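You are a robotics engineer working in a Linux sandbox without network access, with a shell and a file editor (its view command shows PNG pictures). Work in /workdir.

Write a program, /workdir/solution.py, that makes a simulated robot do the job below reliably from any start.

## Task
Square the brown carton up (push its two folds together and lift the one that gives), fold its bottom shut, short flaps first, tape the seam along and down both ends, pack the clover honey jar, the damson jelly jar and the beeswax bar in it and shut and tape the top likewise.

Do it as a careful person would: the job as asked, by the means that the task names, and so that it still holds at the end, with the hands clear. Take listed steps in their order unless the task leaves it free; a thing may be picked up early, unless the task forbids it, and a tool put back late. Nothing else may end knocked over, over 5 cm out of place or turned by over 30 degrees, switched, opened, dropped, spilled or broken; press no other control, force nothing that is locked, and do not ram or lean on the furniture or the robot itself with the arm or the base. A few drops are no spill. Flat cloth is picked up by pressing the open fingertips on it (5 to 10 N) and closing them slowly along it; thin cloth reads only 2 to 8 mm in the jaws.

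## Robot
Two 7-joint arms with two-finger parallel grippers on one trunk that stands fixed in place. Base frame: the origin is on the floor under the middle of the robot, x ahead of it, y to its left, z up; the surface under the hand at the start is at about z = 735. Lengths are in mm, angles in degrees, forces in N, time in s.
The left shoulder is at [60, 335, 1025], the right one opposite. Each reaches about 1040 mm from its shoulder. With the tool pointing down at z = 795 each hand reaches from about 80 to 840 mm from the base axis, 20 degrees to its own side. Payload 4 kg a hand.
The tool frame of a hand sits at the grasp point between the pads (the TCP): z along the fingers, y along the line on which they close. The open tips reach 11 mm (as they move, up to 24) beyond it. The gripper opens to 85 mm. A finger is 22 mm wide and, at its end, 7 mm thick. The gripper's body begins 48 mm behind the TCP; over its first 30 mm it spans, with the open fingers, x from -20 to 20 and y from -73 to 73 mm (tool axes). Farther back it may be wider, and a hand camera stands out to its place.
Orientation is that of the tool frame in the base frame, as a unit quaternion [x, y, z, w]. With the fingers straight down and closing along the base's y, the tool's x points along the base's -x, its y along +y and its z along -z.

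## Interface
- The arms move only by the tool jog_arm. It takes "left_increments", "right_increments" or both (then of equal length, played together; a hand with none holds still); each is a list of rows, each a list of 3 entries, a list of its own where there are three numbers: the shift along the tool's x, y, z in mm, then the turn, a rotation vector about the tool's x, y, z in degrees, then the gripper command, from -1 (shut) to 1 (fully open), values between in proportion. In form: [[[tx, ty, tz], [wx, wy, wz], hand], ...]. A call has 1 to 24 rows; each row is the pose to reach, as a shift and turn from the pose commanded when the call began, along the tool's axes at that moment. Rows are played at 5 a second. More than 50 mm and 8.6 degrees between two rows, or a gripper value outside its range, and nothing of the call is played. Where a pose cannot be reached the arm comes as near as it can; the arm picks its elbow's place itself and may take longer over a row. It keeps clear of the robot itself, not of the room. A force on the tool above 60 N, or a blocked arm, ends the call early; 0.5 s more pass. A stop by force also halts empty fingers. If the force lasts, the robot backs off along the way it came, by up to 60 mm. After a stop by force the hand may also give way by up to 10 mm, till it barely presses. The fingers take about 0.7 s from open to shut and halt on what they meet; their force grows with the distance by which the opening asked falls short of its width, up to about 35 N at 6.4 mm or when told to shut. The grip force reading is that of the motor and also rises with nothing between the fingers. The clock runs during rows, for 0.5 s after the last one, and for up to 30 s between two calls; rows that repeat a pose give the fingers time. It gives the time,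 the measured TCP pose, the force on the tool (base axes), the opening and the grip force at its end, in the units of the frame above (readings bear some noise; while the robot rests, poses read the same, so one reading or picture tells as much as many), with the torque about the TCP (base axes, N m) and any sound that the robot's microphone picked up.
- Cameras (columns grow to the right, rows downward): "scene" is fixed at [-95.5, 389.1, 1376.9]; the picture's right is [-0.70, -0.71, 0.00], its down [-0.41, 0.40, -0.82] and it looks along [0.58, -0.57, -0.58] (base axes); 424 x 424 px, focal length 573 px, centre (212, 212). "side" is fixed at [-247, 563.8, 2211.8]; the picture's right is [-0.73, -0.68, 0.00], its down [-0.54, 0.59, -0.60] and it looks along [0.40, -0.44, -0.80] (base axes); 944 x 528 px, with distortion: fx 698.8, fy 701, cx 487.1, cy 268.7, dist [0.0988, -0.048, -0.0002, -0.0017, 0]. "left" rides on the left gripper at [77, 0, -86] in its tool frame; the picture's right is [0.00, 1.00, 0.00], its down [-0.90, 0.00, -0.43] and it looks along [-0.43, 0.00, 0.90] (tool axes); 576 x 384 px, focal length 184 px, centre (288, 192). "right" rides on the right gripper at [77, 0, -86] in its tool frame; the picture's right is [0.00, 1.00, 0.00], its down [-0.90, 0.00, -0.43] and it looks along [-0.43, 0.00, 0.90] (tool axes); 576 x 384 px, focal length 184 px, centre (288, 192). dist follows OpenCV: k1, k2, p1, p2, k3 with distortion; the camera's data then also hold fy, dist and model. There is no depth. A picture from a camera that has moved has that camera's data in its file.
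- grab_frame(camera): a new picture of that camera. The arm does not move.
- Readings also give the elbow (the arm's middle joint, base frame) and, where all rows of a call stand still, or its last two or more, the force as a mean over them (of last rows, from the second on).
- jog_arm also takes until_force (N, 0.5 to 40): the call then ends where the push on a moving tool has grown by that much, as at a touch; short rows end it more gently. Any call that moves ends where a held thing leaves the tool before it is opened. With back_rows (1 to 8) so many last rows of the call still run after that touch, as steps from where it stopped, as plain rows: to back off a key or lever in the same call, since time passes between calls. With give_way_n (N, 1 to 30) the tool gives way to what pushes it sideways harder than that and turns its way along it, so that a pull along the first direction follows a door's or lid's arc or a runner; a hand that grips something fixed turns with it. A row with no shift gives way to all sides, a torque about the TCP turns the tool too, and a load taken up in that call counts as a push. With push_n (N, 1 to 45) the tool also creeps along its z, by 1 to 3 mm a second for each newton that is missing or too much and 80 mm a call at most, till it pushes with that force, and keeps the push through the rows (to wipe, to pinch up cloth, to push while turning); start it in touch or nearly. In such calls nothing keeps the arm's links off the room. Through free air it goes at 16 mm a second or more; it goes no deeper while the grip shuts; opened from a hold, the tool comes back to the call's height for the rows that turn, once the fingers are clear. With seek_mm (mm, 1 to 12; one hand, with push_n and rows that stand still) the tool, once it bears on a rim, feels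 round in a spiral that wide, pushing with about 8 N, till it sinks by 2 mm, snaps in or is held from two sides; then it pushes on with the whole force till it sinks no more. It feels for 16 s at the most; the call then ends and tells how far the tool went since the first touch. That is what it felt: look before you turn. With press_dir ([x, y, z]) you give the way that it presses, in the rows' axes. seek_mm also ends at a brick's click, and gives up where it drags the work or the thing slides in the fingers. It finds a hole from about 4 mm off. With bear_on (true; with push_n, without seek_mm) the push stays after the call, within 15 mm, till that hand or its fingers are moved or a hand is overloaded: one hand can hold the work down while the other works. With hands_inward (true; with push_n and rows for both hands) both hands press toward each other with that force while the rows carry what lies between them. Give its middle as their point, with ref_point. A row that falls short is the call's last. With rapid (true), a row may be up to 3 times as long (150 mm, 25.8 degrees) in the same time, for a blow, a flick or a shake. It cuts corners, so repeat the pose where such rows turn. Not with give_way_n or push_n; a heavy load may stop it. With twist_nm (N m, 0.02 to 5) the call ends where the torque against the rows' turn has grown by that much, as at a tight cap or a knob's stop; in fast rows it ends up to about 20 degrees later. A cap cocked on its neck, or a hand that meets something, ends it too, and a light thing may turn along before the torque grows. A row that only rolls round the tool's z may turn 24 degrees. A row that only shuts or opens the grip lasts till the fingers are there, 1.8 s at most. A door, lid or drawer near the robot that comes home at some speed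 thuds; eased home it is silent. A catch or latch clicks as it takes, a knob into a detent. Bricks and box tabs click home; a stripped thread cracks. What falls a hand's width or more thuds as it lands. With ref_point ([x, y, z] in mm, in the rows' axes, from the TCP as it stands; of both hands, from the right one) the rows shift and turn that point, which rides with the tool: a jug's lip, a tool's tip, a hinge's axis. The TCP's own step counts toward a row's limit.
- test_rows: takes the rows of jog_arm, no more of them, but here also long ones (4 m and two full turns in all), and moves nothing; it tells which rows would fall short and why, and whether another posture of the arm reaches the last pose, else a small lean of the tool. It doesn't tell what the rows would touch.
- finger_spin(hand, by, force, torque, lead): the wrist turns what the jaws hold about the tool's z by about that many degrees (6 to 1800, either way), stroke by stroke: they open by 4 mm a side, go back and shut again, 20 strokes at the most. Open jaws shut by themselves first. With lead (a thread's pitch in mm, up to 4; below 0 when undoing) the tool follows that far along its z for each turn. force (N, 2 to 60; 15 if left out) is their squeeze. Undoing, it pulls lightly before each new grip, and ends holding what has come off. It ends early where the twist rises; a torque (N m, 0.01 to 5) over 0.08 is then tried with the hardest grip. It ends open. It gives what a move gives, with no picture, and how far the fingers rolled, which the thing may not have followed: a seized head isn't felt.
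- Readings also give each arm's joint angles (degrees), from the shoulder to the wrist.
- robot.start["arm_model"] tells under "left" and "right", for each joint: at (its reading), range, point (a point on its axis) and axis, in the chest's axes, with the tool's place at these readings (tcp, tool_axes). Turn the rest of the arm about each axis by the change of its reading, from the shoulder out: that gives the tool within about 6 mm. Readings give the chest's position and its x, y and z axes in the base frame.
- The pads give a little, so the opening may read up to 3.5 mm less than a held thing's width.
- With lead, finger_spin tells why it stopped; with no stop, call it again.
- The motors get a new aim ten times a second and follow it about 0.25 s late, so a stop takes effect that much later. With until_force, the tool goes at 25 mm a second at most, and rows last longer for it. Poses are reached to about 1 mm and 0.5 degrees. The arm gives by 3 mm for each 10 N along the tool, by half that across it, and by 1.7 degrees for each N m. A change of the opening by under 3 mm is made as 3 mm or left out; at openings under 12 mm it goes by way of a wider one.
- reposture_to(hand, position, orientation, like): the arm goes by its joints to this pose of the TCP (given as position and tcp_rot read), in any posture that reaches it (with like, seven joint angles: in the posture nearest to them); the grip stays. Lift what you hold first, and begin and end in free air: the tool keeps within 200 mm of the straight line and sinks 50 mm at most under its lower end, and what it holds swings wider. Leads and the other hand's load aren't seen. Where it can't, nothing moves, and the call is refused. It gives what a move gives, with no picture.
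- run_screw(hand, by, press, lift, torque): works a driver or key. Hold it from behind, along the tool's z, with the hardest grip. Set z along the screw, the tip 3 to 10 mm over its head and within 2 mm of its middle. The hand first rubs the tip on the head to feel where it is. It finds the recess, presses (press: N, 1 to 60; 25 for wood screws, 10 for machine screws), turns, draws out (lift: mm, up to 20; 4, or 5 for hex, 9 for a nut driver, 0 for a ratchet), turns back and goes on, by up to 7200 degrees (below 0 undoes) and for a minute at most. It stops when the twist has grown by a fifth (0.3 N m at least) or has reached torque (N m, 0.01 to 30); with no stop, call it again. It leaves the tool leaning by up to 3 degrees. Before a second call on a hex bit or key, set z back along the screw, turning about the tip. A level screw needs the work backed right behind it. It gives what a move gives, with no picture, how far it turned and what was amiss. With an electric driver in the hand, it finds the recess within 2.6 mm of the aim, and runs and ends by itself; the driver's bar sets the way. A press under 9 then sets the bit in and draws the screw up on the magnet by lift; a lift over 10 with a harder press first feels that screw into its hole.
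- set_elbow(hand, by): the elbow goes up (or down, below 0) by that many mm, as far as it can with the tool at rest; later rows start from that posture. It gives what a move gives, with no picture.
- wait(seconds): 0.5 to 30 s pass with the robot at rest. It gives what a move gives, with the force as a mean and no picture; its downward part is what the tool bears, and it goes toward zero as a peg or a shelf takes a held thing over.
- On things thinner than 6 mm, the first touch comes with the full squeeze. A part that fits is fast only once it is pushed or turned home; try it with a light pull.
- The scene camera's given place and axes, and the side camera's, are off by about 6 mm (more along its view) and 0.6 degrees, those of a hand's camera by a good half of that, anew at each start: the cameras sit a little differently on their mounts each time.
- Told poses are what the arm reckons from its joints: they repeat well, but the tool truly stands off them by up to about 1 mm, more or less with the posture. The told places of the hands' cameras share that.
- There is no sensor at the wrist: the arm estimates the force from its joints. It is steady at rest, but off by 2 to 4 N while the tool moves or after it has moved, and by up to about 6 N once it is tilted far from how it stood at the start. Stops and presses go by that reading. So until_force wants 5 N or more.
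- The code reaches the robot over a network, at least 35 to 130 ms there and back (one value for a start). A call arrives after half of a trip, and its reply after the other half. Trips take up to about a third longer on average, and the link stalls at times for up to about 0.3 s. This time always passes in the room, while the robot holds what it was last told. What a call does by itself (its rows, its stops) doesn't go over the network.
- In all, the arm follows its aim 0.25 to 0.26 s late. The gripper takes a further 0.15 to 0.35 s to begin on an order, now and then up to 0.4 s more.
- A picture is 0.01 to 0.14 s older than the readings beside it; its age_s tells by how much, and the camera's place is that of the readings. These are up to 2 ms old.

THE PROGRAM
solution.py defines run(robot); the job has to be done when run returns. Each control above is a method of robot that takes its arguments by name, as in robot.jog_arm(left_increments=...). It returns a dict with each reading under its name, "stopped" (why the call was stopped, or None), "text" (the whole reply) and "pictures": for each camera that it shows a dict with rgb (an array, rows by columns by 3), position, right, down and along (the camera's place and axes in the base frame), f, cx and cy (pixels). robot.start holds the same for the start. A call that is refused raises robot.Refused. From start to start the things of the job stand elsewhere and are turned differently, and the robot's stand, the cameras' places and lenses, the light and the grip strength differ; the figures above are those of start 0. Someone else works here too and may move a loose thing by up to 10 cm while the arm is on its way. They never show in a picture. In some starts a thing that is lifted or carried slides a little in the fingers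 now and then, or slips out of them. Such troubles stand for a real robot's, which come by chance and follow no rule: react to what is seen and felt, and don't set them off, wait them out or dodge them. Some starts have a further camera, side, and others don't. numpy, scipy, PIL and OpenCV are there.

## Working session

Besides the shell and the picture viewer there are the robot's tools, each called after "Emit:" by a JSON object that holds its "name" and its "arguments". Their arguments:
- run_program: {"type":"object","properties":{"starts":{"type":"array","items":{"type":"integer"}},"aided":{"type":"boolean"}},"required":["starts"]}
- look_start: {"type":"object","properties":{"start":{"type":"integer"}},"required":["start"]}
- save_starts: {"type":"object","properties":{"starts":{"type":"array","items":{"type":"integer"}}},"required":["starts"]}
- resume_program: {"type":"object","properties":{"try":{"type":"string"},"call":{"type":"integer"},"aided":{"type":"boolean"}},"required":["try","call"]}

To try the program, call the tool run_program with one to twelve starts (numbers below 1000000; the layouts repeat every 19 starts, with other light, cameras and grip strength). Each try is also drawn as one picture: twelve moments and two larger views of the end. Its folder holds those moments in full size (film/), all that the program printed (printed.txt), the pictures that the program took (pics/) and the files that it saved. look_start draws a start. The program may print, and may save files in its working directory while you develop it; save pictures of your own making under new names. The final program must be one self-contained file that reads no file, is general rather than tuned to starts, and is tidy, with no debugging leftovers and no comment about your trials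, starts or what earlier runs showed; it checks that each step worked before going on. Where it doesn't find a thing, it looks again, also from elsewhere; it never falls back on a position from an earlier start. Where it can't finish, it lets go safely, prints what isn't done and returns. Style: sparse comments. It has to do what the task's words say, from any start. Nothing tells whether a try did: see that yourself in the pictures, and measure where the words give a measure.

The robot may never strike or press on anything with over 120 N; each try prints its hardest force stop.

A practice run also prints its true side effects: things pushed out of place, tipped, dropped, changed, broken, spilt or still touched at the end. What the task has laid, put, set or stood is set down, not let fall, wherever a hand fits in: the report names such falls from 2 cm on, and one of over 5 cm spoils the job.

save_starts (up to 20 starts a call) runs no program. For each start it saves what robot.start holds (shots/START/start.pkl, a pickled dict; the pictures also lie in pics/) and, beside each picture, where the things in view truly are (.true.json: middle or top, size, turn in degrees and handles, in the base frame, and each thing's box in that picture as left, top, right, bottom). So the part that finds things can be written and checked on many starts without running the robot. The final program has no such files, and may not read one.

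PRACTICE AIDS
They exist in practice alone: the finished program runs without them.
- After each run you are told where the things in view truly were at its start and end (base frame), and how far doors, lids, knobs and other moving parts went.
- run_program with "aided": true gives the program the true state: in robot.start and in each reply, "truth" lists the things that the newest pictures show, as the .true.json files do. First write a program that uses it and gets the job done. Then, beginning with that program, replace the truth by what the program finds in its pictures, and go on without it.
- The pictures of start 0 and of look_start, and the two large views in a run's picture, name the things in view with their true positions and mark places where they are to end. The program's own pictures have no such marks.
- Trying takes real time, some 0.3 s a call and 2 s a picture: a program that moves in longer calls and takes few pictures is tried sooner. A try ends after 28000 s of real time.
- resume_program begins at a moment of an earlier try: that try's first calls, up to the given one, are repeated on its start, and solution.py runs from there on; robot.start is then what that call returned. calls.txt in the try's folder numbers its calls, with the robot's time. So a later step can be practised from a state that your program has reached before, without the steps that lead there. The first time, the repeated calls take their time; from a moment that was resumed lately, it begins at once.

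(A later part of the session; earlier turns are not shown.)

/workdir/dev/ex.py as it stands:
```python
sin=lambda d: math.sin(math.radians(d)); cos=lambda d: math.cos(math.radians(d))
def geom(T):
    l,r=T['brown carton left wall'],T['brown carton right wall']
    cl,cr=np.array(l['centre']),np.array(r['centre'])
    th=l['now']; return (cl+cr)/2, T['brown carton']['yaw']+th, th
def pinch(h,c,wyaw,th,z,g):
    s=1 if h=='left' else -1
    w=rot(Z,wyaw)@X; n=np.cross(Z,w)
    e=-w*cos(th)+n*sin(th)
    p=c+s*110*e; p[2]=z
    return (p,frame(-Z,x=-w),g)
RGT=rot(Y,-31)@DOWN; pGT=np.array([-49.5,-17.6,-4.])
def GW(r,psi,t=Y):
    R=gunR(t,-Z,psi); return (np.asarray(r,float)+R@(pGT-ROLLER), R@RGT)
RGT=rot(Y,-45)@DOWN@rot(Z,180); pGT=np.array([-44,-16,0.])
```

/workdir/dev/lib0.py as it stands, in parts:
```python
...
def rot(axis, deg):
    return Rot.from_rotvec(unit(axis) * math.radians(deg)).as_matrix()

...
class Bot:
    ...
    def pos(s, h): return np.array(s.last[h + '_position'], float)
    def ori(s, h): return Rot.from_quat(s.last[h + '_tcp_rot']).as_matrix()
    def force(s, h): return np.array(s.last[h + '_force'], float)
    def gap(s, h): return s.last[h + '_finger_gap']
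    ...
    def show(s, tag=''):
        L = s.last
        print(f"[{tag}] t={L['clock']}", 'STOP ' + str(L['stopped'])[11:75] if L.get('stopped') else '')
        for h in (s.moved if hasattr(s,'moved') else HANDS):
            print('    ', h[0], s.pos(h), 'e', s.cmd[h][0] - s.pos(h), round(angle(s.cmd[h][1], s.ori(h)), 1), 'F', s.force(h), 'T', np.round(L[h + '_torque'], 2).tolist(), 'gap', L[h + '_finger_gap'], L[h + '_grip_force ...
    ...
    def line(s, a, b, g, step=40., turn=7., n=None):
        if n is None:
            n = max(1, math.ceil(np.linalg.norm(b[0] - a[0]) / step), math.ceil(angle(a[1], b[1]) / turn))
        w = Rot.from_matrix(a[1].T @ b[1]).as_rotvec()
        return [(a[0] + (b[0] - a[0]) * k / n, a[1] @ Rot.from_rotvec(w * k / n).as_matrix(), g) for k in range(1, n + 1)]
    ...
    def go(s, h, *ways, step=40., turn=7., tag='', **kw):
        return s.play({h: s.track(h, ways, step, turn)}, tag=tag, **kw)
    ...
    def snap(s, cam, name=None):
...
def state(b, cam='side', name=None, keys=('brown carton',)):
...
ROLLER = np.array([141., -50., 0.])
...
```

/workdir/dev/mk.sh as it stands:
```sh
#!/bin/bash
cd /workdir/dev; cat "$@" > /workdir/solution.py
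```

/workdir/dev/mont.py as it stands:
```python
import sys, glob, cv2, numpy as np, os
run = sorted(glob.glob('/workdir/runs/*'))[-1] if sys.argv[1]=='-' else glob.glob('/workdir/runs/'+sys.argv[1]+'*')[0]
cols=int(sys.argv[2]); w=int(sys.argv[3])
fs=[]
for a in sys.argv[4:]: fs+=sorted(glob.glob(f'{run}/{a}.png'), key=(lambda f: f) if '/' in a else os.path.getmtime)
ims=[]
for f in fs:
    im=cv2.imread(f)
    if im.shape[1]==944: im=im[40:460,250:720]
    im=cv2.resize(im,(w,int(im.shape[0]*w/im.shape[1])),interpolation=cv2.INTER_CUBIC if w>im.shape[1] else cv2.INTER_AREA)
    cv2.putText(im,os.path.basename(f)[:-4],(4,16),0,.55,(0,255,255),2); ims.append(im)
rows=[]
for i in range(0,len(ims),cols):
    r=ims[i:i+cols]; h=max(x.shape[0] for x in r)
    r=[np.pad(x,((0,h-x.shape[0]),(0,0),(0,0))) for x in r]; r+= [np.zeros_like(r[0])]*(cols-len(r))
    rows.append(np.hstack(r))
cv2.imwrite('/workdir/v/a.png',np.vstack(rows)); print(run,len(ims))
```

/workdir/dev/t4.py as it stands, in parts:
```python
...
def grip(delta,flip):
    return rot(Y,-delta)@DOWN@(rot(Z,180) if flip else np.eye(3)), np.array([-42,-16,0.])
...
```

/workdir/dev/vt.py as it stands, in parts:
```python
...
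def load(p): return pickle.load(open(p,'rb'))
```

View /workdir/v/a.png

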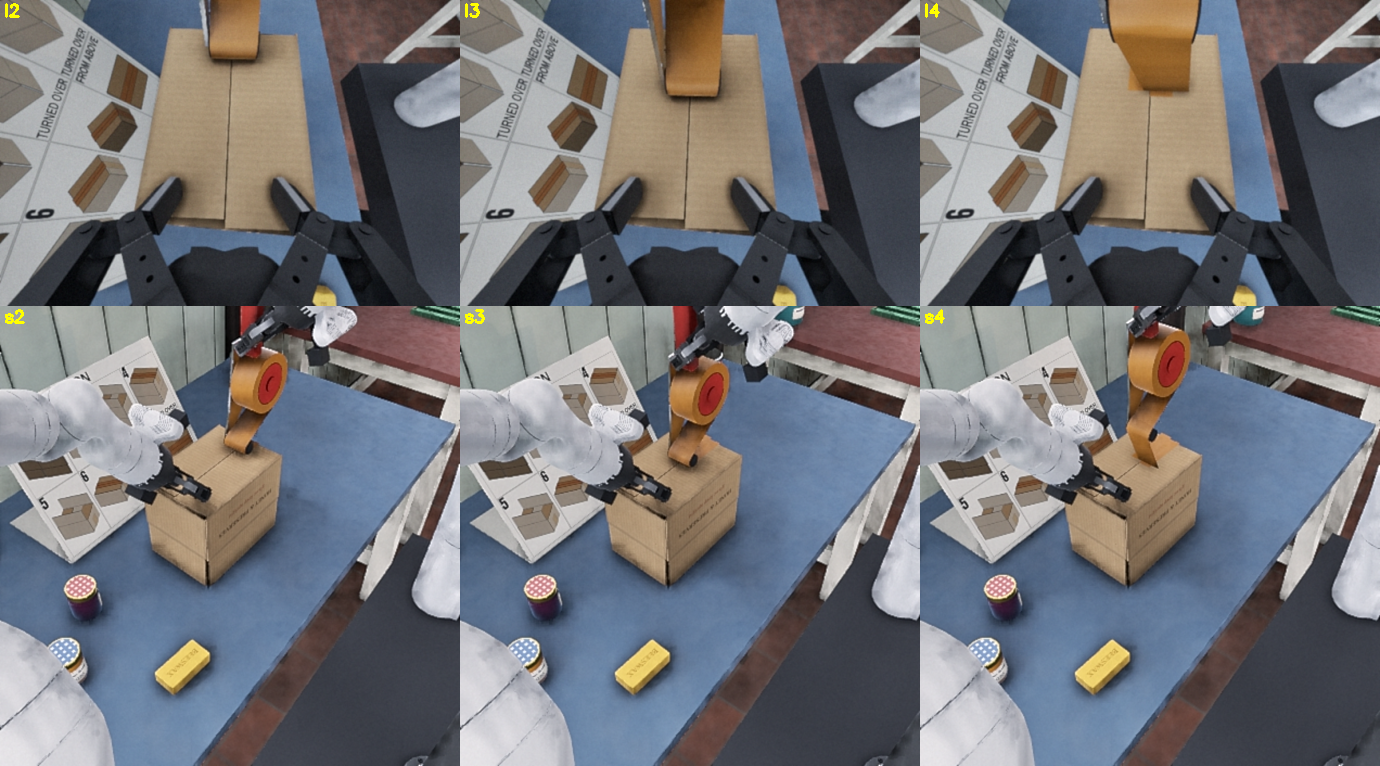

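```bash
cd /workdir/dev
cat > e17.py <<'E'
def run(robot):
    b = Bot(robot); b.verbose=False; b.grip['right']=-1; b.grip['left']=1
    c=np.array([487,-218,861.]); t=rot(Z,-1.5)@Y
    top=861+50.5+2
    def W(s,z,psi): return GW(np.r_[(c+t*s)[:2],top+z],psi,t)
    b.go('left',(b.pos('left')+[0,20,60],),step=10)
    robot.wait(seconds=3)
    state(b,'scene','s0'); b.snap('left','l0')
    b.go('right',W(-20,160,-5),step=8); b.show('lift')
    state(b,'scene','s1'); b.snap('left','l1')
    b.go('right',W(-20,30,-5),step=12)
    state(b,'scene','s2')
    b.go('right',W(-20,10,-5),step=5); b.show('down')
    b.go('right',W(20,10,-5),step=8); b.show('on')
    for psi in (10,20,30,40,50):
        b.go('right',W(20,10,psi),step=8,turn=3); b.show(psi)
        state(b,'scene',f'c{psi}')
    b.go('right',W(20,90,30),step=8); b.show('lift')
    state(b,'scene','s3'); b.snap('left','l3')
E
./mk.sh lib0.py ex.py e17.py
```

```text
(no output)
```

Emit:
{"name": "resume_program", "arguments": {"try": "020_start7", "call": 150, "aided": true}}

```text
start 7: the program ran to its end; ended at 294 s after 24 calls; force stops 0; side effects: porch tape gun is still touched; picture: runs/021_start7/film.png
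truly, at the start (base frame, mm): brown carton middle [412.0, -151.0, 737.0], turned -90.0 degrees; clover honey jar middle [482.0, 173.0, 768.0], turned -95.0 degrees; brown carton inside top [367.0, -151.0, 813.0], turned -90.0 degrees; damson jelly jar middle [558.0, 68.0, 768.0], turned 1.0 degrees; beeswax bar middle [346.0, 61.0, 747.0], turned 84.0 degrees; brown carton back top flap middle [500.0, -302.0, 746.0], turned to 0.0 degrees (shut 90.0, open 0.0); brown carton back wall middle [411.0, -301.0, 746.0], turned to 178.0 degrees (shut 90.0, open 0.0); brown carton back bottom flap middle [322.0, -300.0, 746.0], turned to 0.0 degrees (shut 90.0, open 0.0); brown carton front top flap middle [501.0, -152.0, 737.0], turned to 0.0 degrees (shut 90.0, open 0.0); brown carton left top flap middle [497.0, -117.0, 743.0], turned to 0.0 degrees (shut 90.0, open 0.0); brown carton left wall middle [412.0, -116.0, 743.0], turned to 2.0 degrees (shut 90.0, open 0.0); red tape gun middle [444.0, -513.0, 764.0], turned 5.0 degrees; brown carton front bottom flap middle [323.0, -150.0, 737.0], turned to 0.0 degrees (shut 90.0, open 0.0); brown carton left bottom flap middle [327.0, -115.0, 743.0], turned to 0.0 degrees (shut 90.0, open 0.0); carton leaflet middle [759.0, -200.0, 868.0], turned -90.0 degrees
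truly, at the end (base frame, mm): brown carton middle [410.0, -210.0, 861.0], turned -91.0 degrees; clover honey jar middle [482.0, 173.0, 768.0], turned -95.0 degrees; brown carton inside top [486.0, -212.0, 906.0], turned -91.0 degrees; damson jelly jar middle [558.0, 68.0, 768.0], turned 1.0 degrees; beeswax bar middle [340.0, 59.0, 747.0], turned 85.0 degrees; brown carton left bottom flap middle [487.0, -141.0, 904.0], turned to 96.4 degrees (shut 90.0, open 0.0); red tape gun middle [484.0, -314.0, 1103.0], turned 91.0 degrees; brown carton left wall middle [489.0, -103.0, 861.0], turned to 87.4 degrees (shut 90.0, open 0.0); brown carton front bottom flap middle [448.0, -211.0, 912.0], turned to 90.5 degrees (shut 90.0, open 0.0); brown carton back bottom flap middle [525.0, -219.0, 912.0], turned to 90.6 degrees (shut 90.0, open 0.0); brown carton back wall middle [563.0, -220.0, 861.0], turned to 92.6 degrees (shut 90.0, open 0.0); brown carton left top flap middle [489.0, -103.0, 777.0], turned to -0.0 degrees (shut 90.0, open 0.0); brown carton right bottom flap middle [486.0, -289.0, 901.0], turned to 101.1 degrees (shut 90.0, open 0.0); brown carton front top flap middle [411.0, -210.0, 773.0], turned to 1.9 degrees (shut 90.0, open 0.0); brown carton back top flap middle [563.0, -220.0, 773.0], turned to 0.1 degrees (shut 90.0, open 0.0); brown carton right wall middle [483.0, -327.0, 861.0], turned to 87.4 degrees (shut 90.0, open 0.0)
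truly, parts that move: brown carton back top flap turns from 90 (shut) to 0 (open) degrees: 0 at the start, 0 to 3.2 on the way, 0.1 at the end; brown carton back wall turns from 90 (shut) to 0 (open) degrees: 178 at the start, 92.6 to 178 on the way, 92.6 at the end; brown carton back bottom flap turns from 90 (shut) to 0 (open) degrees: 0 at the start, 0 to 90.6 on the way, 90.6 at the end; brown carton front top flap turns from 90 (shut) to 0 (open) degrees: 0 at the start, -1.1 to 1.9 on the way, 1.9 at the end; brown carton left top flap turns from 90 (shut) to 0 (open) degrees: 0 at the start, 0 to 0 on the way, -0 at the end; brown carton left wall turns from 90 (shut) to 0 (open) degrees: 2 at the start, 2 to 87.4 on the way, 87.4 at the end; brown carton front bottom flap turns from 90 (shut) to 0 (open) degrees: 0 at the start, 0 to 90.5 on the way, 90.5 at the end; brown carton left bottom flap turns from 90 (shut) to 0 (open) degrees: 0 at the start, 0 to 96.5 on the way, 96.4 at the end
2, 140, -67, 27]
  STATE s1 lbf=96.5 lw=87.4 fbf=90.5 bbf=90.5 bw=92.6 ltf=-0.0 rbf=96.6 ftf=1.0 btf=1.0 rw=87.4 | carton [411.0, -210.0, 861.0] yaw -91.0 tilt 90
  STATE s2 lbf=96.5 lw=87.4 fbf=90.5 bbf=90.5 bw=92.6 ltf=-0.0 rbf=96.6 ftf=1.0 btf=1.0 rw=87.4 | carton [411.0, -210.0, 861.0] yaw -91.0 tilt 90
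    NOTE ['heard: rip']
[down] t=278.5 
     r [ 486.8 -256.4 1113.8] e [-0.8  0.7 -3. ] 0.3 F [ 1.2 -1.5  3.5] T [0.25, 0.23, 0.34] gap 22.6 25.7 q [-74, -35, -56, 118, 130, -42, 37]
    NOTE ['heard: rip']
[on] t=280.5 
     r [ 487.9 -216.6 1114. ] e [-0.8  0.9 -3.2] 0.2 F [ 2.3 -0.9  3.7] T [0.01, 0.34, 0.16] gap 22.6 25.3 q [-71, -36, -61, 115, 136, -41, 25]
[10] t=282.6 
     r [ 487.2 -263.6 1102.4] e [-1.4  0.  -2.6] 0.7 F [ 1.6 -1.   1.3] T [0.43, 0.29, 0.23] gap 22.6 25.4 q [-62, -20, -50, 122, 128, -35, 37]
  STATE c10 lbf=96.4 lw=87.4 fbf=90.5 bbf=90.5 bw=92.6 ltf=-0.0 rbf=96.6 ftf=0.9 btf=1.0 rw=87.4 | carton [411.0, -210.0, 861.0] yaw -91.0 tilt 90
[20] t=284.3 
     r [ 485.7 -293.2 1087.6] e [-0.7  0.  -1.9] 0.8 F [ 1.7 -0.5  0.7] T [0.75, 0.27, 0.11] gap 22.6 25.6 q [-56, -12, -37, 127, 116, -36, 52]
  STATE c20 lbf=96.4 lw=87.4 fbf=90.5 bbf=90.5 bw=92.6 ltf=-0.0 rbf=96.6 ftf=0.9 btf=1.0 rw=87.4 | carton [411.0, -210.0, 861.0] yaw -91.0 tilt 90
[30] t=286.1 
     r [ 484.8 -319.9 1068. ] e [-0.5 -0.  -1.3] 0.7 F [1.2 0.4 2.8] T [0.54, 0.6, 0.32] gap 22.6 25.9 q [-58, -3, -30, 130, 106, -43, 66]
  STATE c30 lbf=96.4 lw=87.4 fbf=90.5 bbf=90.5 bw=92.6 rbf=96.6 ltf=-0.0 rw=87.4 ftf=0.9 btf=1.0 | carton [411.0, -210.0, 861.0] yaw -91.0 tilt 90
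[40] t=287.8 
     r [ 483.6 -343.  1046.1] e [ 0.1  0.1 -2.7] 0.5 F [1.3 0.  5. ] T [0.24, 0.51, 0.39] gap 21.8 25.7 q [-61, 6, -26, 132, 101, -49, 77]
  STATE c40 lbf=96.4 lw=87.4 fbf=90.5 bbf=90.5 bw=92.6 rbf=96.6 ltf=-0.0 rw=87.4 ftf=0.9 btf=1.0 | carton [411.0, -210.0, 861.0] yaw -91.0 tilt 90
[50] t=289.7 
     r [ 485.2 -367.1 1034.6] e [ -2.    5.6 -18.2] 3.0 F [-0.3 -8.4 42.8] T [1.18, -0.16, 0.43] gap 22.6 25.3 q [-65, 18, -24, 132, 98, -58, 85]
  STATE c50 lbf=96.4 lw=87.4 fbf=90.5 bbf=90.6 bw=92.6 rbf=98.7 ltf=-0.0 rw=87.4 ftf=-1.1 btf=3.2 | carton [414.0, -210.0, 861.0] yaw -91.0 tilt 90
[lift] t=294.1 
     r [ 484.6 -319.7 1146.1] e [-0.3 -0.2  0.6] 0.1 F [ 2.3 -0.1 -7.4] T [0.03, 0.19, 0.18] gap 21.8 26.0 q [-61, -11, -29, 119, 118, -55, 48]
  STATE s3 lbf=96.4 lw=87.4 fbf=90.5 bbf=90.6 bw=92.6 ltf=-0.0 rbf=101.1 ftf=1.9 btf=0.1 rw=87.4 | carton [410.0, -210.0, 861.0] yaw -91.0 tilt 90
```

```bash
cd /workdir/dev; python mont.py - 4 350 's?' 'c?0' 'l?' ; head -12 ../runs/021*/printed.txt | cut -c1-130
```

```text
/workdir/runs/021_start7 12
  STATE s0 lbf=96.5 lw=87.4 fbf=90.5 bbf=90.5 bw=92.6 ltf=-0.0 rbf=96.6 ftf=1.0 btf=1.0 rw=87.4 | carton [411.0, -210.0, 861.0] ya
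    NOTE ['heard: snap']
[lift] t=273.9 
     r [ 486.2 -255.7 1260.8] e [-0.2 -0.  -0. ] 0.1 F [ 3.5  0.5 -5.7] T [-0.05, 0.23, -0.04] gap 22.6 24.8 q [-76, -33, -47, 92,
  STATE s1 lbf=96.5 lw=87.4 fbf=90.5 bbf=90.5 bw=92.6 ltf=-0.0 rbf=96.6 ftf=1.0 btf=1.0 rw=87.4 | carton [411.0, -210.0, 861.0] ya
  STATE s2 lbf=96.5 lw=87.4 fbf=90.5 bbf=90.5 bw=92.6 ltf=-0.0 rbf=96.6 ftf=1.0 btf=1.0 rw=87.4 | carton [411.0, -210.0, 861.0] ya
    NOTE ['heard: rip']
[down] t=278.5 
     r [ 486.8 -256.4 1113.8] e [-0.8  0.7 -3. ] 0.3 F [ 1.2 -1.5  3.5] T [0.25, 0.23, 0.34] gap 22.6 25.7 q [-74, -35, -56, 118, 
    NOTE ['heard: rip']
[on] t=280.5 
     r [ 487.9 -216.6 1114. ] e [-0.8  0.9 -3.2] 0.2 F [ 2.3 -0.9  3.7] T [0.01, 0.34, 0.16] gap 22.6 25.3 q [-71, -36, -61, 115, 
```

View /workdir/v/a.png

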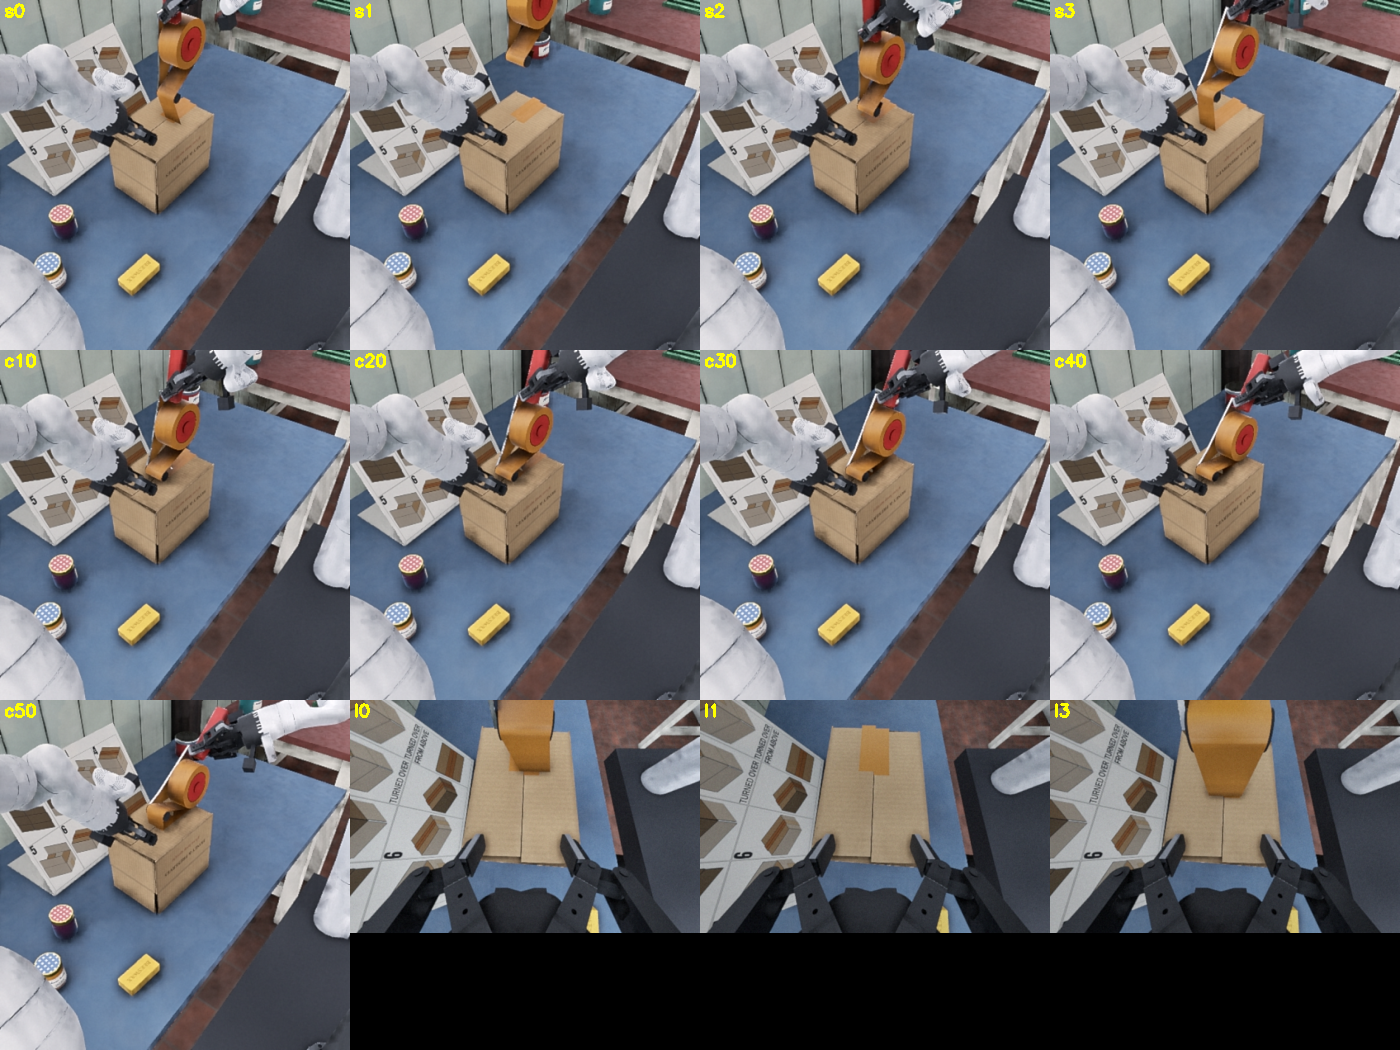

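```bash
cd /workdir/dev
cat > e18.py <<'E'
def run(robot):
    b = Bot(robot); b.verbose=False; b.grip['right']=-1; b.grip['left']=1
    c=np.array([487,-218,861.]); t=rot(Z,-1.5)@Y
    top=861+50.5+2
    def W(s,z,psi): return GW(np.r_[(c+t*s)[:2],top+z],psi,t)
    def sh(tag):
        p,R=b.cmd['right']; r=lambda p,R: p+R@RGT.T@(ROLLER-pGT)
        m=r(b.pos('right'),b.ori('right'))
        print(tag,'roller s',round((m-c)@t,1),'z',round(m[2]-top,1),'F',b.force('right'),'T',b.last['right_torque'],'gap',b.gap('right'))
    b.go('right',W(-95,25,5)); sh('free')
    for psi in (45,55,65,75):
        b.go('right',W(-95,25,psi),turn=5); sh(('free',psi))
        for z in (16,12,8):
            b.go('right',W(-95,z,psi),step=3); sh((psi,z))
        state(b,'scene',f'c{psi}')
        b.go('right',W(-95,25,psi),turn=5)
    b.snap('left','l0')
    b.go('right',W(-95,60,0),turn=5)
    for z in range(70,160,10):
        b.go('right',W(-95,z,0),turn=5); print(z)
    b.go('right',W(20,25,0),step=20)
    for z in (16,15,14,13,12):
        b.go('right',W(20,z,0),step=3); sh(z)
        b.go('right',W(-10,z,0),W(20,z,0),step=5)
        b.snap('left',f'm{z}')
E
./mk.sh lib0.py ex.py e18.py
```

```text
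(no output)
```

Emit:
{"name": "resume_program", "arguments": {"try": "020_start7", "call": 137, "aided": true}}

```text
start 7: the program ran to its end; ended at 315 s after 52 calls; force stops 0; side effects: porch carton back bottom is still touched; porch carton front bottom is still touched; porch tape gun is still touched; picture: runs/022_start7/film.png
truly, at the start (base frame, mm): brown carton middle [412.0, -151.0, 737.0], turned -90.0 degrees; clover honey jar middle [482.0, 173.0, 768.0], turned -95.0 degrees; brown carton inside top [367.0, -151.0, 813.0], turned -90.0 degrees; damson jelly jar middle [558.0, 68.0, 768.0], turned 1.0 degrees; beeswax bar middle [346.0, 61.0, 747.0], turned 84.0 degrees; brown carton back top flap middle [500.0, -302.0, 746.0], turned to 0.0 degrees (shut 90.0, open 0.0); brown carton back wall middle [411.0, -301.0, 746.0], turned to 178.0 degrees (shut 90.0, open 0.0); brown carton back bottom flap middle [322.0, -300.0, 746.0], turned to 0.0 degrees (shut 90.0, open 0.0); brown carton front top flap middle [501.0, -152.0, 737.0], turned to 0.0 degrees (shut 90.0, open 0.0); brown carton left top flap middle [497.0, -117.0, 743.0], turned to 0.0 degrees (shut 90.0, open 0.0); brown carton left wall middle [412.0, -116.0, 743.0], turned to 2.0 degrees (shut 90.0, open 0.0); red tape gun middle [444.0, -513.0, 764.0], turned 5.0 degrees; brown carton front bottom flap middle [323.0, -150.0, 737.0], turned to 0.0 degrees (shut 90.0, open 0.0); brown carton left bottom flap middle [327.0, -115.0, 743.0], turned to 0.0 degrees (shut 90.0, open 0.0); carton leaflet middle [759.0, -200.0, 868.0], turned -90.0 degrees
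truly, at the end (base frame, mm): brown carton middle [411.0, -213.0, 861.0], turned -91.0 degrees; clover honey jar middle [482.0, 173.0, 768.0], turned -95.0 degrees; brown carton inside top [488.0, -215.0, 906.0], turned -91.0 degrees; damson jelly jar middle [558.0, 68.0, 768.0], turned 1.0 degrees; beeswax bar middle [340.0, 59.0, 747.0], turned 85.0 degrees; brown carton left bottom flap middle [488.0, -144.0, 904.0], turned to 96.4 degrees (shut 90.0, open 0.0); brown carton left wall middle [491.0, -106.0, 861.0], turned to 87.4 degrees (shut 90.0, open 0.0); red tape gun middle [486.0, -250.0, 1067.0], turned 87.0 degrees; brown carton front bottom flap middle [449.0, -214.0, 912.0], turned to 90.5 degrees (shut 90.0, open 0.0); brown carton back bottom flap middle [526.0, -222.0, 912.0], turned to 90.5 degrees (shut 90.0, open 0.0); brown carton back wall middle [564.0, -223.0, 861.0], turned to 92.6 degrees (shut 90.0, open 0.0); brown carton left top flap middle [491.0, -106.0, 777.0], turned to -0.0 degrees (shut 90.0, open 0.0); brown carton right bottom flap middle [487.0, -292.0, 904.0], turned to 96.6 degrees (shut 90.0, open 0.0); brown carton front top flap middle [411.0, -213.0, 773.0], turned to 0.6 degrees (shut 90.0, open 0.0); brown carton back top flap middle [563.0, -223.0, 773.0], turned to 1.3 degrees (shut 90.0, open 0.0); brown carton right wall middle [485.0, -330.0, 861.0], turned to 87.4 degrees (shut 90.0, open 0.0)
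truly, parts that move: brown carton back top flap turns from 90 (shut) to 0 (open) degrees: 0 at the start, 0 to 1.3 on the way, 1.3 at the end; brown carton back wall turns from 90 (shut) to 0 (open) degrees: 178 at the start, 92.6 to 178 on the way, 92.6 at the end; brown carton back bottom flap turns from 90 (shut) to 0 (open) degrees: 0 at the start, 0 to 90.5 on the way, 90.5 at the end; brown carton front top flap turns from 90 (shut) to 0 (open) degrees: 0 at the start, 0 to 1.1 on the way, 0.6 at the end; brown carton left top flap turns from 90 (shut) to 0 (open) degrees: 0 at the start, 0 to 0 on the way, -0 at the end; brown carton left wall turns from 90 (shut) to 0 (open) degrees: 2 at the start, 2 to 87.4 on the way, 87.4 at the end; brown carton front bottom flap turns from 90 (shut) to 0 (open) degrees: 0 at the start, 0 to 90.5 on the way, 90.5 at the end; brown carton left bottom flap turns from 90 (shut) to 0 (open) degrees: 0 at the start, 0 to 96.5 on the way, 96.4 at the end
free roller s -97.2 z 25.0 F [ 3.4 -1.4 -4.8] T [-0.08, 0.3, 0.32] gap 22.6
('free', 45) roller s -96.3 z 24.4 F [ 0.9 -0.7 -6. ] T [-0.15, 0.33, 0.26] gap 22.6
(45, 16) roller s -96.5 z 15.5 F [ 2.1 -0.7 -4.3] T [-0.15, 0.5, 0.48] gap 22.6
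(45, 12) roller s -95.4 z 13.8 F [ 0.6 -1.7 -1.9] T [0.06, 0.44, 0.36] gap 21.8
    NOTE ['heard: rip']
(45, 8) roller s -93.3 z 12.9 F [ 0.9 -0.3  2.3] T [0.63, 0.48, 0.35] gap 21.8
  STATE c45 lbf=96.4 lw=87.4 fbf=90.5 bbf=90.5 bw=92.6 ltf=-0.0 rbf=96.6 ftf=0.9 btf=1.1 rw=87.4 | carton [411.0, -213.0, 861.0] yaw -91.0 tilt 90
('free', 55) roller s -96.5 z 24.6 F [ 0.7 -0.5 -3.9] T [-0.35, 0.52, 0.43] gap 22.6
(55, 16) roller s -95.8 z 14.6 F [ 1.1 -1.4 -5.9] T [-0.14, 0.26, 0.59] gap 22.6
(55, 12) roller s -95.5 z 13.1 F [ 1.  -0.5 -3.4] T [-0.07, 0.41, 0.42] gap 21.8
(55, 8) roller s -94.0 z 13.1 F [ 0.4 -2.1  0.5] T [0.72, 0.23, 0.48] gap 21.8
  STATE c55 lbf=96.4 lw=87.4 fbf=90.5 bbf=90.5 bw=92.6 ltf=-0.0 rbf=96.6 ftf=0.8 btf=1.1 rw=87.4 | carton [411.0, -213.0, 861.0] yaw -91.0 tilt 90
('free', 65) roller s -96.7 z 24.3 F [ 2.3 -0.6 -6.8] T [-0.1, 0.31, 0.37] gap 22.6
(65, 16) roller s -96.1 z 14.7 F [ 0.3 -1.1 -3.3] T [-0.5, 0.55, 0.54] gap 22.6
(65, 12) roller s -95.7 z 12.7 F [ 0.  -1.7 -2.9] T [0.07, 0.53, 0.49] gap 21.8
    NOTE ['heard: snap']
(65, 8) roller s -95.3 z 12.7 F [ 1.2 -1.9 -0.2] T [0.49, 0.48, 0.35] gap 21.8
  STATE c65 lbf=96.4 lw=87.4 fbf=90.5 bbf=90.5 bw=92.6 ltf=-0.0 rbf=96.6 ftf=0.8 btf=1.2 rw=87.4 | carton [411.0, -213.0, 861.0] yaw -91.0 tilt 90
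('free', 75) roller s -96.1 z 24.3 F [ 2.5  0.  -4.3] T [-0.45, 0.58, 0.53] gap 22.6
(75, 16) roller s -96.5 z 19.0 F [-0.9 -2.9 -2.5] T [0.2, 0.24, 0.33] gap 22.6
(75, 12) roller s -96.8 z 18.7 F [-0.9 -1.2  0.5] T [0.54, 0.32, 0.09] gap 22.6
(75, 8) roller s -97.1 z 19.2 F [-0.1 -5.6  4.1] T [0.82, 0.28, 0.51] gap 22.6
  STATE c75 lbf=96.4 lw=87.4 fbf=90.5 bbf=90.5 bw=92.6 ltf=-0.0 rbf=96.6 ftf=0.7 rw=87.4 btf=1.3 | carton [411.0, -213.0, 861.0] yaw -91.0 tilt 90
70
80
90
100
110
120
130
140
150
16 roller s 19.3 z 15.6 F [ 1.9  0.3 -7.4] T [-0.01, 0.04, 0.12] gap 22.6
15 roller s 19.6 z 14.7 F [ 0.1  0.5 -4.4] T [-0.03, 0.0, 0.3] gap 22.6
14 roller s 19.2 z 13.7 F [-0.6 -0.9 -4.3] T [0.0, 0.04, 0.31] gap 22.6
13 roller s 19.5 z 13.1 F [ 0.4 -1.1 -4.7] T [0.07, 0.13, 0.14] gap 22.6
    NOTE ['heard: rip']
12 roller s 20.0 z 13.1 F [ 1.2 -0.9 -2.2] T [0.08, 0.0, 0.23] gap 22.6
    NOTE ['heard: rip, rip']
```

```bash
cd /workdir/dev; python mont.py - 4 350 'c?5' l0 'm1[642]' ; head -24 ../runs/022*/printed.txt | cut -c1-110
```

```text
/workdir/runs/022_start7 8
free roller s -97.2 z 25.0 F [ 3.4 -1.4 -4.8] T [-0.08, 0.3, 0.32] gap 22.6
('free', 45) roller s -96.3 z 24.4 F [ 0.9 -0.7 -6. ] T [-0.15, 0.33, 0.26] gap 22.6
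(45, 16) roller s -96.5 z 15.5 F [ 2.1 -0.7 -4.3] T [-0.15, 0.5, 0.48] gap 22.6
(45, 12) roller s -95.4 z 13.8 F [ 0.6 -1.7 -1.9] T [0.06, 0.44, 0.36] gap 21.8
    NOTE ['heard: rip']
(45, 8) roller s -93.3 z 12.9 F [ 0.9 -0.3  2.3] T [0.63, 0.48, 0.35] gap 21.8
  STATE c45 lbf=96.4 lw=87.4 fbf=90.5 bbf=90.5 bw=92.6 ltf=-0.0 rbf=96.6 ftf=0.9 btf=1.1 rw=87.4 | carton [411
('free', 55) roller s -96.5 z 24.6 F [ 0.7 -0.5 -3.9] T [-0.35, 0.52, 0.43] gap 22.6
(55, 16) roller s -95.8 z 14.6 F [ 1.1 -1.4 -5.9] T [-0.14, 0.26, 0.59] gap 22.6
(55, 12) roller s -95.5 z 13.1 F [ 1.  -0.5 -3.4] T [-0.07, 0.41, 0.42] gap 21.8
(55, 8) roller s -94.0 z 13.1 F [ 0.4 -2.1  0.5] T [0.72, 0.23, 0.48] gap 21.8
  STATE c55 lbf=96.4 lw=87.4 fbf=90.5 bbf=90.5 bw=92.6 ltf=-0.0 rbf=96.6 ftf=0.8 btf=1.1 rw=87.4 | carton [411
('free', 65) roller s -96.7 z 24.3 F [ 2.3 -0.6 -6.8] T [-0.1, 0.31, 0.37] gap 22.6
(65, 16) roller s -96.1 z 14.7 F [ 0.3 -1.1 -3.3] T [-0.5, 0.55, 0.54] gap 22.6
(65, 12) roller s -95.7 z 12.7 F [ 0.  -1.7 -2.9] T [0.07, 0.53, 0.49] gap 21.8
    NOTE ['heard: snap']
(65, 8) roller s -95.3 z 12.7 F [ 1.2 -1.9 -0.2] T [0.49, 0.48, 0.35] gap 21.8
  STATE c65 lbf=96.4 lw=87.4 fbf=90.5 bbf=90.5 bw=92.6 ltf=-0.0 rbf=96.6 ftf=0.8 btf=1.2 rw=87.4 | carton [411
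('free', 75) roller s -96.1 z 24.3 F [ 2.5  0.  -4.3] T [-0.45, 0.58, 0.53] gap 22.6
(75, 16) roller s -96.5 z 19.0 F [-0.9 -2.9 -2.5] T [0.2, 0.24, 0.33] gap 22.6
(75, 12) roller s -96.8 z 18.7 F [-0.9 -1.2  0.5] T [0.54, 0.32, 0.09] gap 22.6
(75, 8) roller s -97.1 z 19.2 F [-0.1 -5.6  4.1] T [0.82, 0.28, 0.51] gap 22.6
  STATE c75 lbf=96.4 lw=87.4 fbf=90.5 bbf=90.5 bw=92.6 ltf=-0.0 rbf=96.6 ftf=0.7 rw=87.4 btf=1.3 | carton [411
70
```

View /workdir/v/a.png

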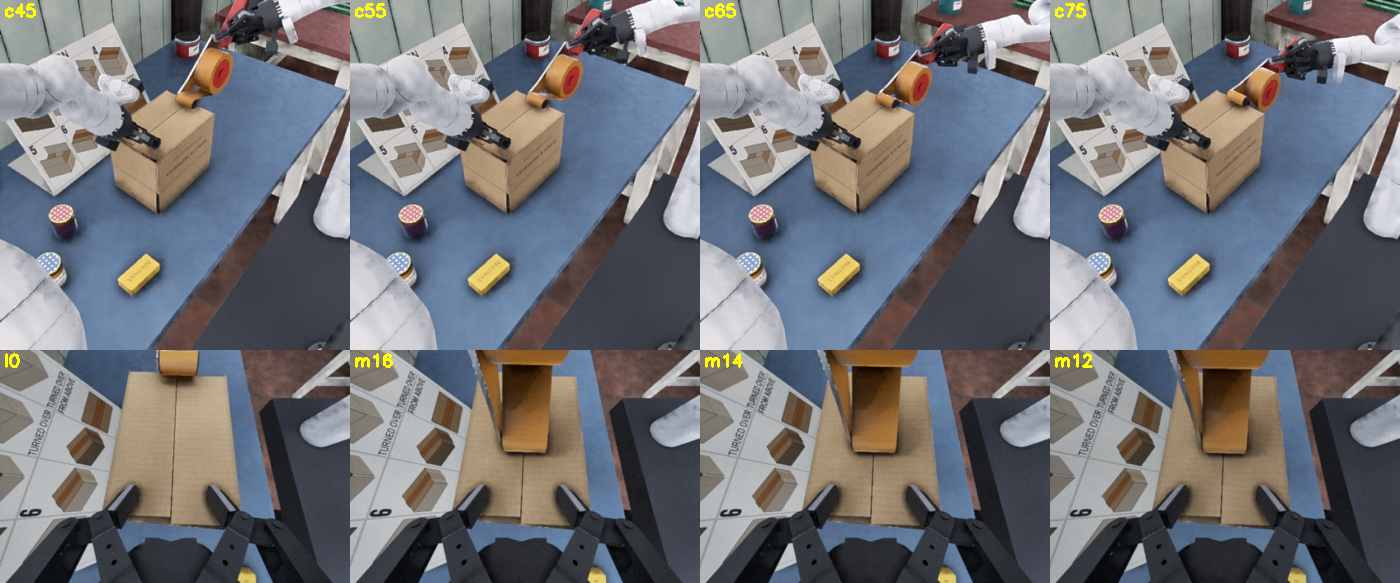

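```bash
cd /workdir/dev
cat > t5.py <<'E'
import json,glob,numpy as np,cv2,math
def things(i):
    T={}
    for f in glob.glob(f'/workdir/shots/{i}/pics/*.true.json'):
        for t in json.load(open(f))['things']: T[t['name']]=t
    return T
if __name__=='__main__':
  ims=[]
  for i in range(19):
    T=things(i); im=np.full((240,350,3),255,np.uint8); S=.25
    P=lambda x,y:(int((500-y)*S),int((960-x)*S))
    for x in range(0,1000,100): cv2.line(im,P(x,500),P(x,-900),(225,225,225) if x%500 else (170,170,170))
    for y in range(-900,600,100): cv2.line(im,P(0,y),P(960,y),(225,225,225) if y%500 else (170,170,170))
    def box(t,x0,x1,y0,y1,col):
        a=math.radians(t['yaw']); c=t['centre']
        cv2.polylines(im,[np.array([P(c[0]+x*math.cos(a)-y*math.sin(a),c[1]+x*math.sin(a)+y*math.cos(a)) for x,y in((x0,y0),(x1,y0),(x1,y1),(x0,y1))])],True,col,1)
    box(T['brown carton'],-110,260,-127,127,(0,90,160)); box(T['brown carton'],-110,110,-50,50,(0,90,160))
    box(T['carton leaflet'],-210,210,-96,96,(0,0,0))
    if 'red tape gun' in T:
        g=T['red tape gun']; box(g,-152,-21,-27,-5,(0,0,255)); box(g,-16,92,-43,65,(0,0,255)); box(g,128,154,-63,-37,(0,0,255))
    for k,col in(('clover honey jar',(255,0,0)),('damson jelly jar',(160,0,160))): cv2.circle(im,P(*T[k]['centre'][:2]),int(27*S),col,1)
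    box(T['beeswax bar'],-42,42,-21,21,(0,170,170))
    for y in (335,-335): cv2.circle(im,P(60,y),11,(0,0,0),-1)
    cv2.putText(im,str(i),(3,18),0,.6,(0,0,0),2); cv2.rectangle(im,(0,0),(349,239),(0,0,0)); ims.append(im)
    L=T['carton leaflet']; print(i,'carton',T['brown carton']['centre'][:2],T['brown carton']['yaw'],'leaf',L['centre'][:2],L['yaw'],'gun',T['red tape gun']['centre'][:2],T['red tape gun']['yaw'])
  ims.append(ims[0]*0)
  cv2.imwrite('/workdir/v/a.png',np.vstack([np.hstack(ims[k:k+4]) for k in range(0,20,4)]))
E
python t5.py
```

```text
Traceback (most recent call last):
  File "/workdir/dev/t5.py", line 25, in <module>
    L=T['carton leaflet']; print(i,'carton',T['brown carton']['centre'][:2],T['brown carton']['yaw'],'leaf',L['centre'][:2],L['yaw'],'gun',T['red tape gun']['centre'][:2],T['red tape gun']['yaw'])
                                                                                                                                           ~^^^^^^^^^^^^^^^^
KeyError: 'red tape gun'
```

View /workdir/v/a.png

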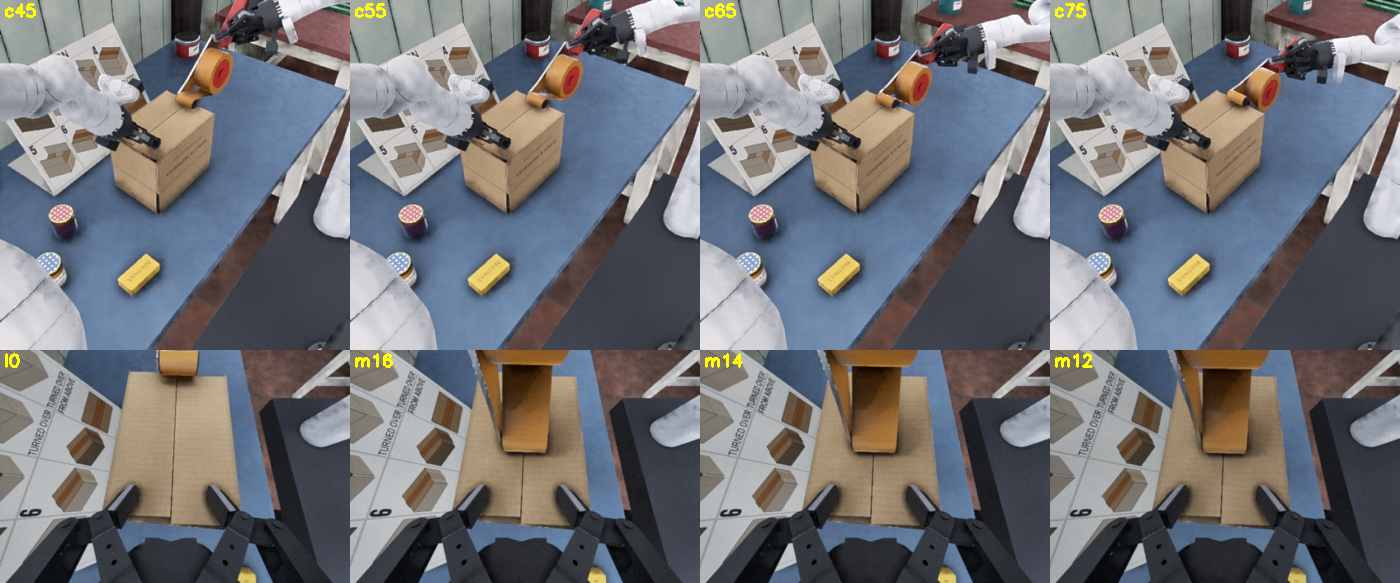

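```bash
cd /workdir/dev; sed -i "s/,'gun',T\['red tape gun'\]\['centre'\]\[:2\],T\['red tape gun'\]\['yaw'\])/,'gun',[(T[k]['centre'][:2],T[k]['yaw']) for k in T if 'gun' in k],[k for k in T if 'gun' in k])/; s/if 'red tape gun' in T:/if any('gun' in k for k in T):/; s/g=T\['red tape gun'\];/g=[T[k] for k in T if 'gun' in k][0];/" t5.py; python t5.py
```

```text
0 carton [499.0, -106.0] -100.0 leaf [738.0, -299.0] -90.0 gun [] []
1 carton [350.0, 59.0] -59.0 leaf [736.0, -140.0] -97.0 gun [] []
2 carton [393.0, -129.0] -93.0 leaf [692.0, -204.0] -105.0 gun [] []
3 carton [399.0, -126.0] -100.0 leaf [723.0, -201.0] -85.0 gun [] []
4 carton [368.0, -175.0] -92.0 leaf [711.0, -269.0] -88.0 gun [([394.0, -581.0], 23.0)] ['red tape gun']Traceback (most recent call last):
  File "/workdir/dev/t5.py", line 18, in <module>
    box(T['carton leaflet'],-210,210,-96,96,(0,0,0))
        ~^^^^^^^^^^^^^^^^^^
KeyError: 'carton leaflet'
```

```bash
cd /workdir/dev; python - <<'E'
from t5 import things
import os
for i in range(19):
    T=things(i); print(i,[k for k in T if not k.startswith('brown carton')], [f[4:-10] for f in os.listdir(f'/workdir/shots/{i}/pics') if 'true' in f])
E
```

```text
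0 ['clover honey jar', 'damson jelly jar', 'beeswax bar', 'carton leaflet'] ['side', 'scene', 'right', 'left']
1 ['clover honey jar', 'damson jelly jar', 'beeswax bar', 'carton leaflet'] ['side', 'scene', 'right', 'left']
2 ['clover honey jar', 'damson jelly jar', 'beeswax bar', 'carton leaflet'] ['side', 'scene', 'right', 'left']
3 ['clover honey jar', 'damson jelly jar', 'beeswax bar', 'carton leaflet'] ['side', 'scene', 'right', 'left']
4 ['clover honey jar', 'damson jelly jar', 'beeswax bar', 'carton leaflet', 'red tape gun'] ['side', 'scene', 'right', 'left']
5 ['clover honey jar', 'damson jelly jar', 'beeswax bar'] ['side', 'scene', 'right', 'left']
6 ['clover honey jar', 'damson jelly jar', 'beeswax bar', 'carton leaflet'] ['side', 'scene', 'right', 'left']
7 ['clover honey jar', 'damson jelly jar', 'beeswax bar', 'red tape gun', 'carton leaflet'] ['side', 'scene', 'right', 'left']
8 ['clover honey jar', 'damson jelly jar', 'beeswax bar', 'carton leaflet', 'red tape gun'] ['side', 'scene', 'right', 'left']
9 ['clover honey jar', 'damson jelly jar', 'beeswax bar', 'red tape gun', 'carton leaflet'] ['side', 'scene', 'right', 'left']
10 ['clover honey jar', 'damson jelly jar', 'beeswax bar', 'carton leaflet', 'red tape gun'] ['side', 'scene', 'right', 'left']
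11 ['clover honey jar', 'damson jelly jar', 'beeswax bar'] ['side', 'scene', 'right', 'left']
12 ['clover honey jar', 'damson jelly jar', 'beeswax bar', 'carton leaflet', 'red tape gun'] ['side', 'scene', 'right', 'left']
13 ['clover honey jar', 'damson jelly jar', 'beeswax bar', 'carton leaflet', 'red tape gun'] ['side', 'scene', 'right', 'left']
14 ['clover honey jar', 'damson jelly jar', 'beeswax bar', 'carton leaflet', 'red tape gun'] ['side', 'scene', 'right', 'left']
15 ['clover honey jar', 'damson jelly jar', 'beeswax bar', 'carton leaflet'] ['side', 'scene', 'right', 'left']
16 ['clover honey jar', 'damson jelly jar', 'beeswax bar', 'red tape gun', 'carton leaflet'] ['side', 'scene', 'right', 'left']
17 ['clover honey jar', 'damson jelly jar', 'beeswax bar'] ['side', 'scene', 'right', 'left']
18 ['clover honey jar', 'damson jelly jar', 'beeswax bar'] ['side', 'scene', 'right', 'left']
```

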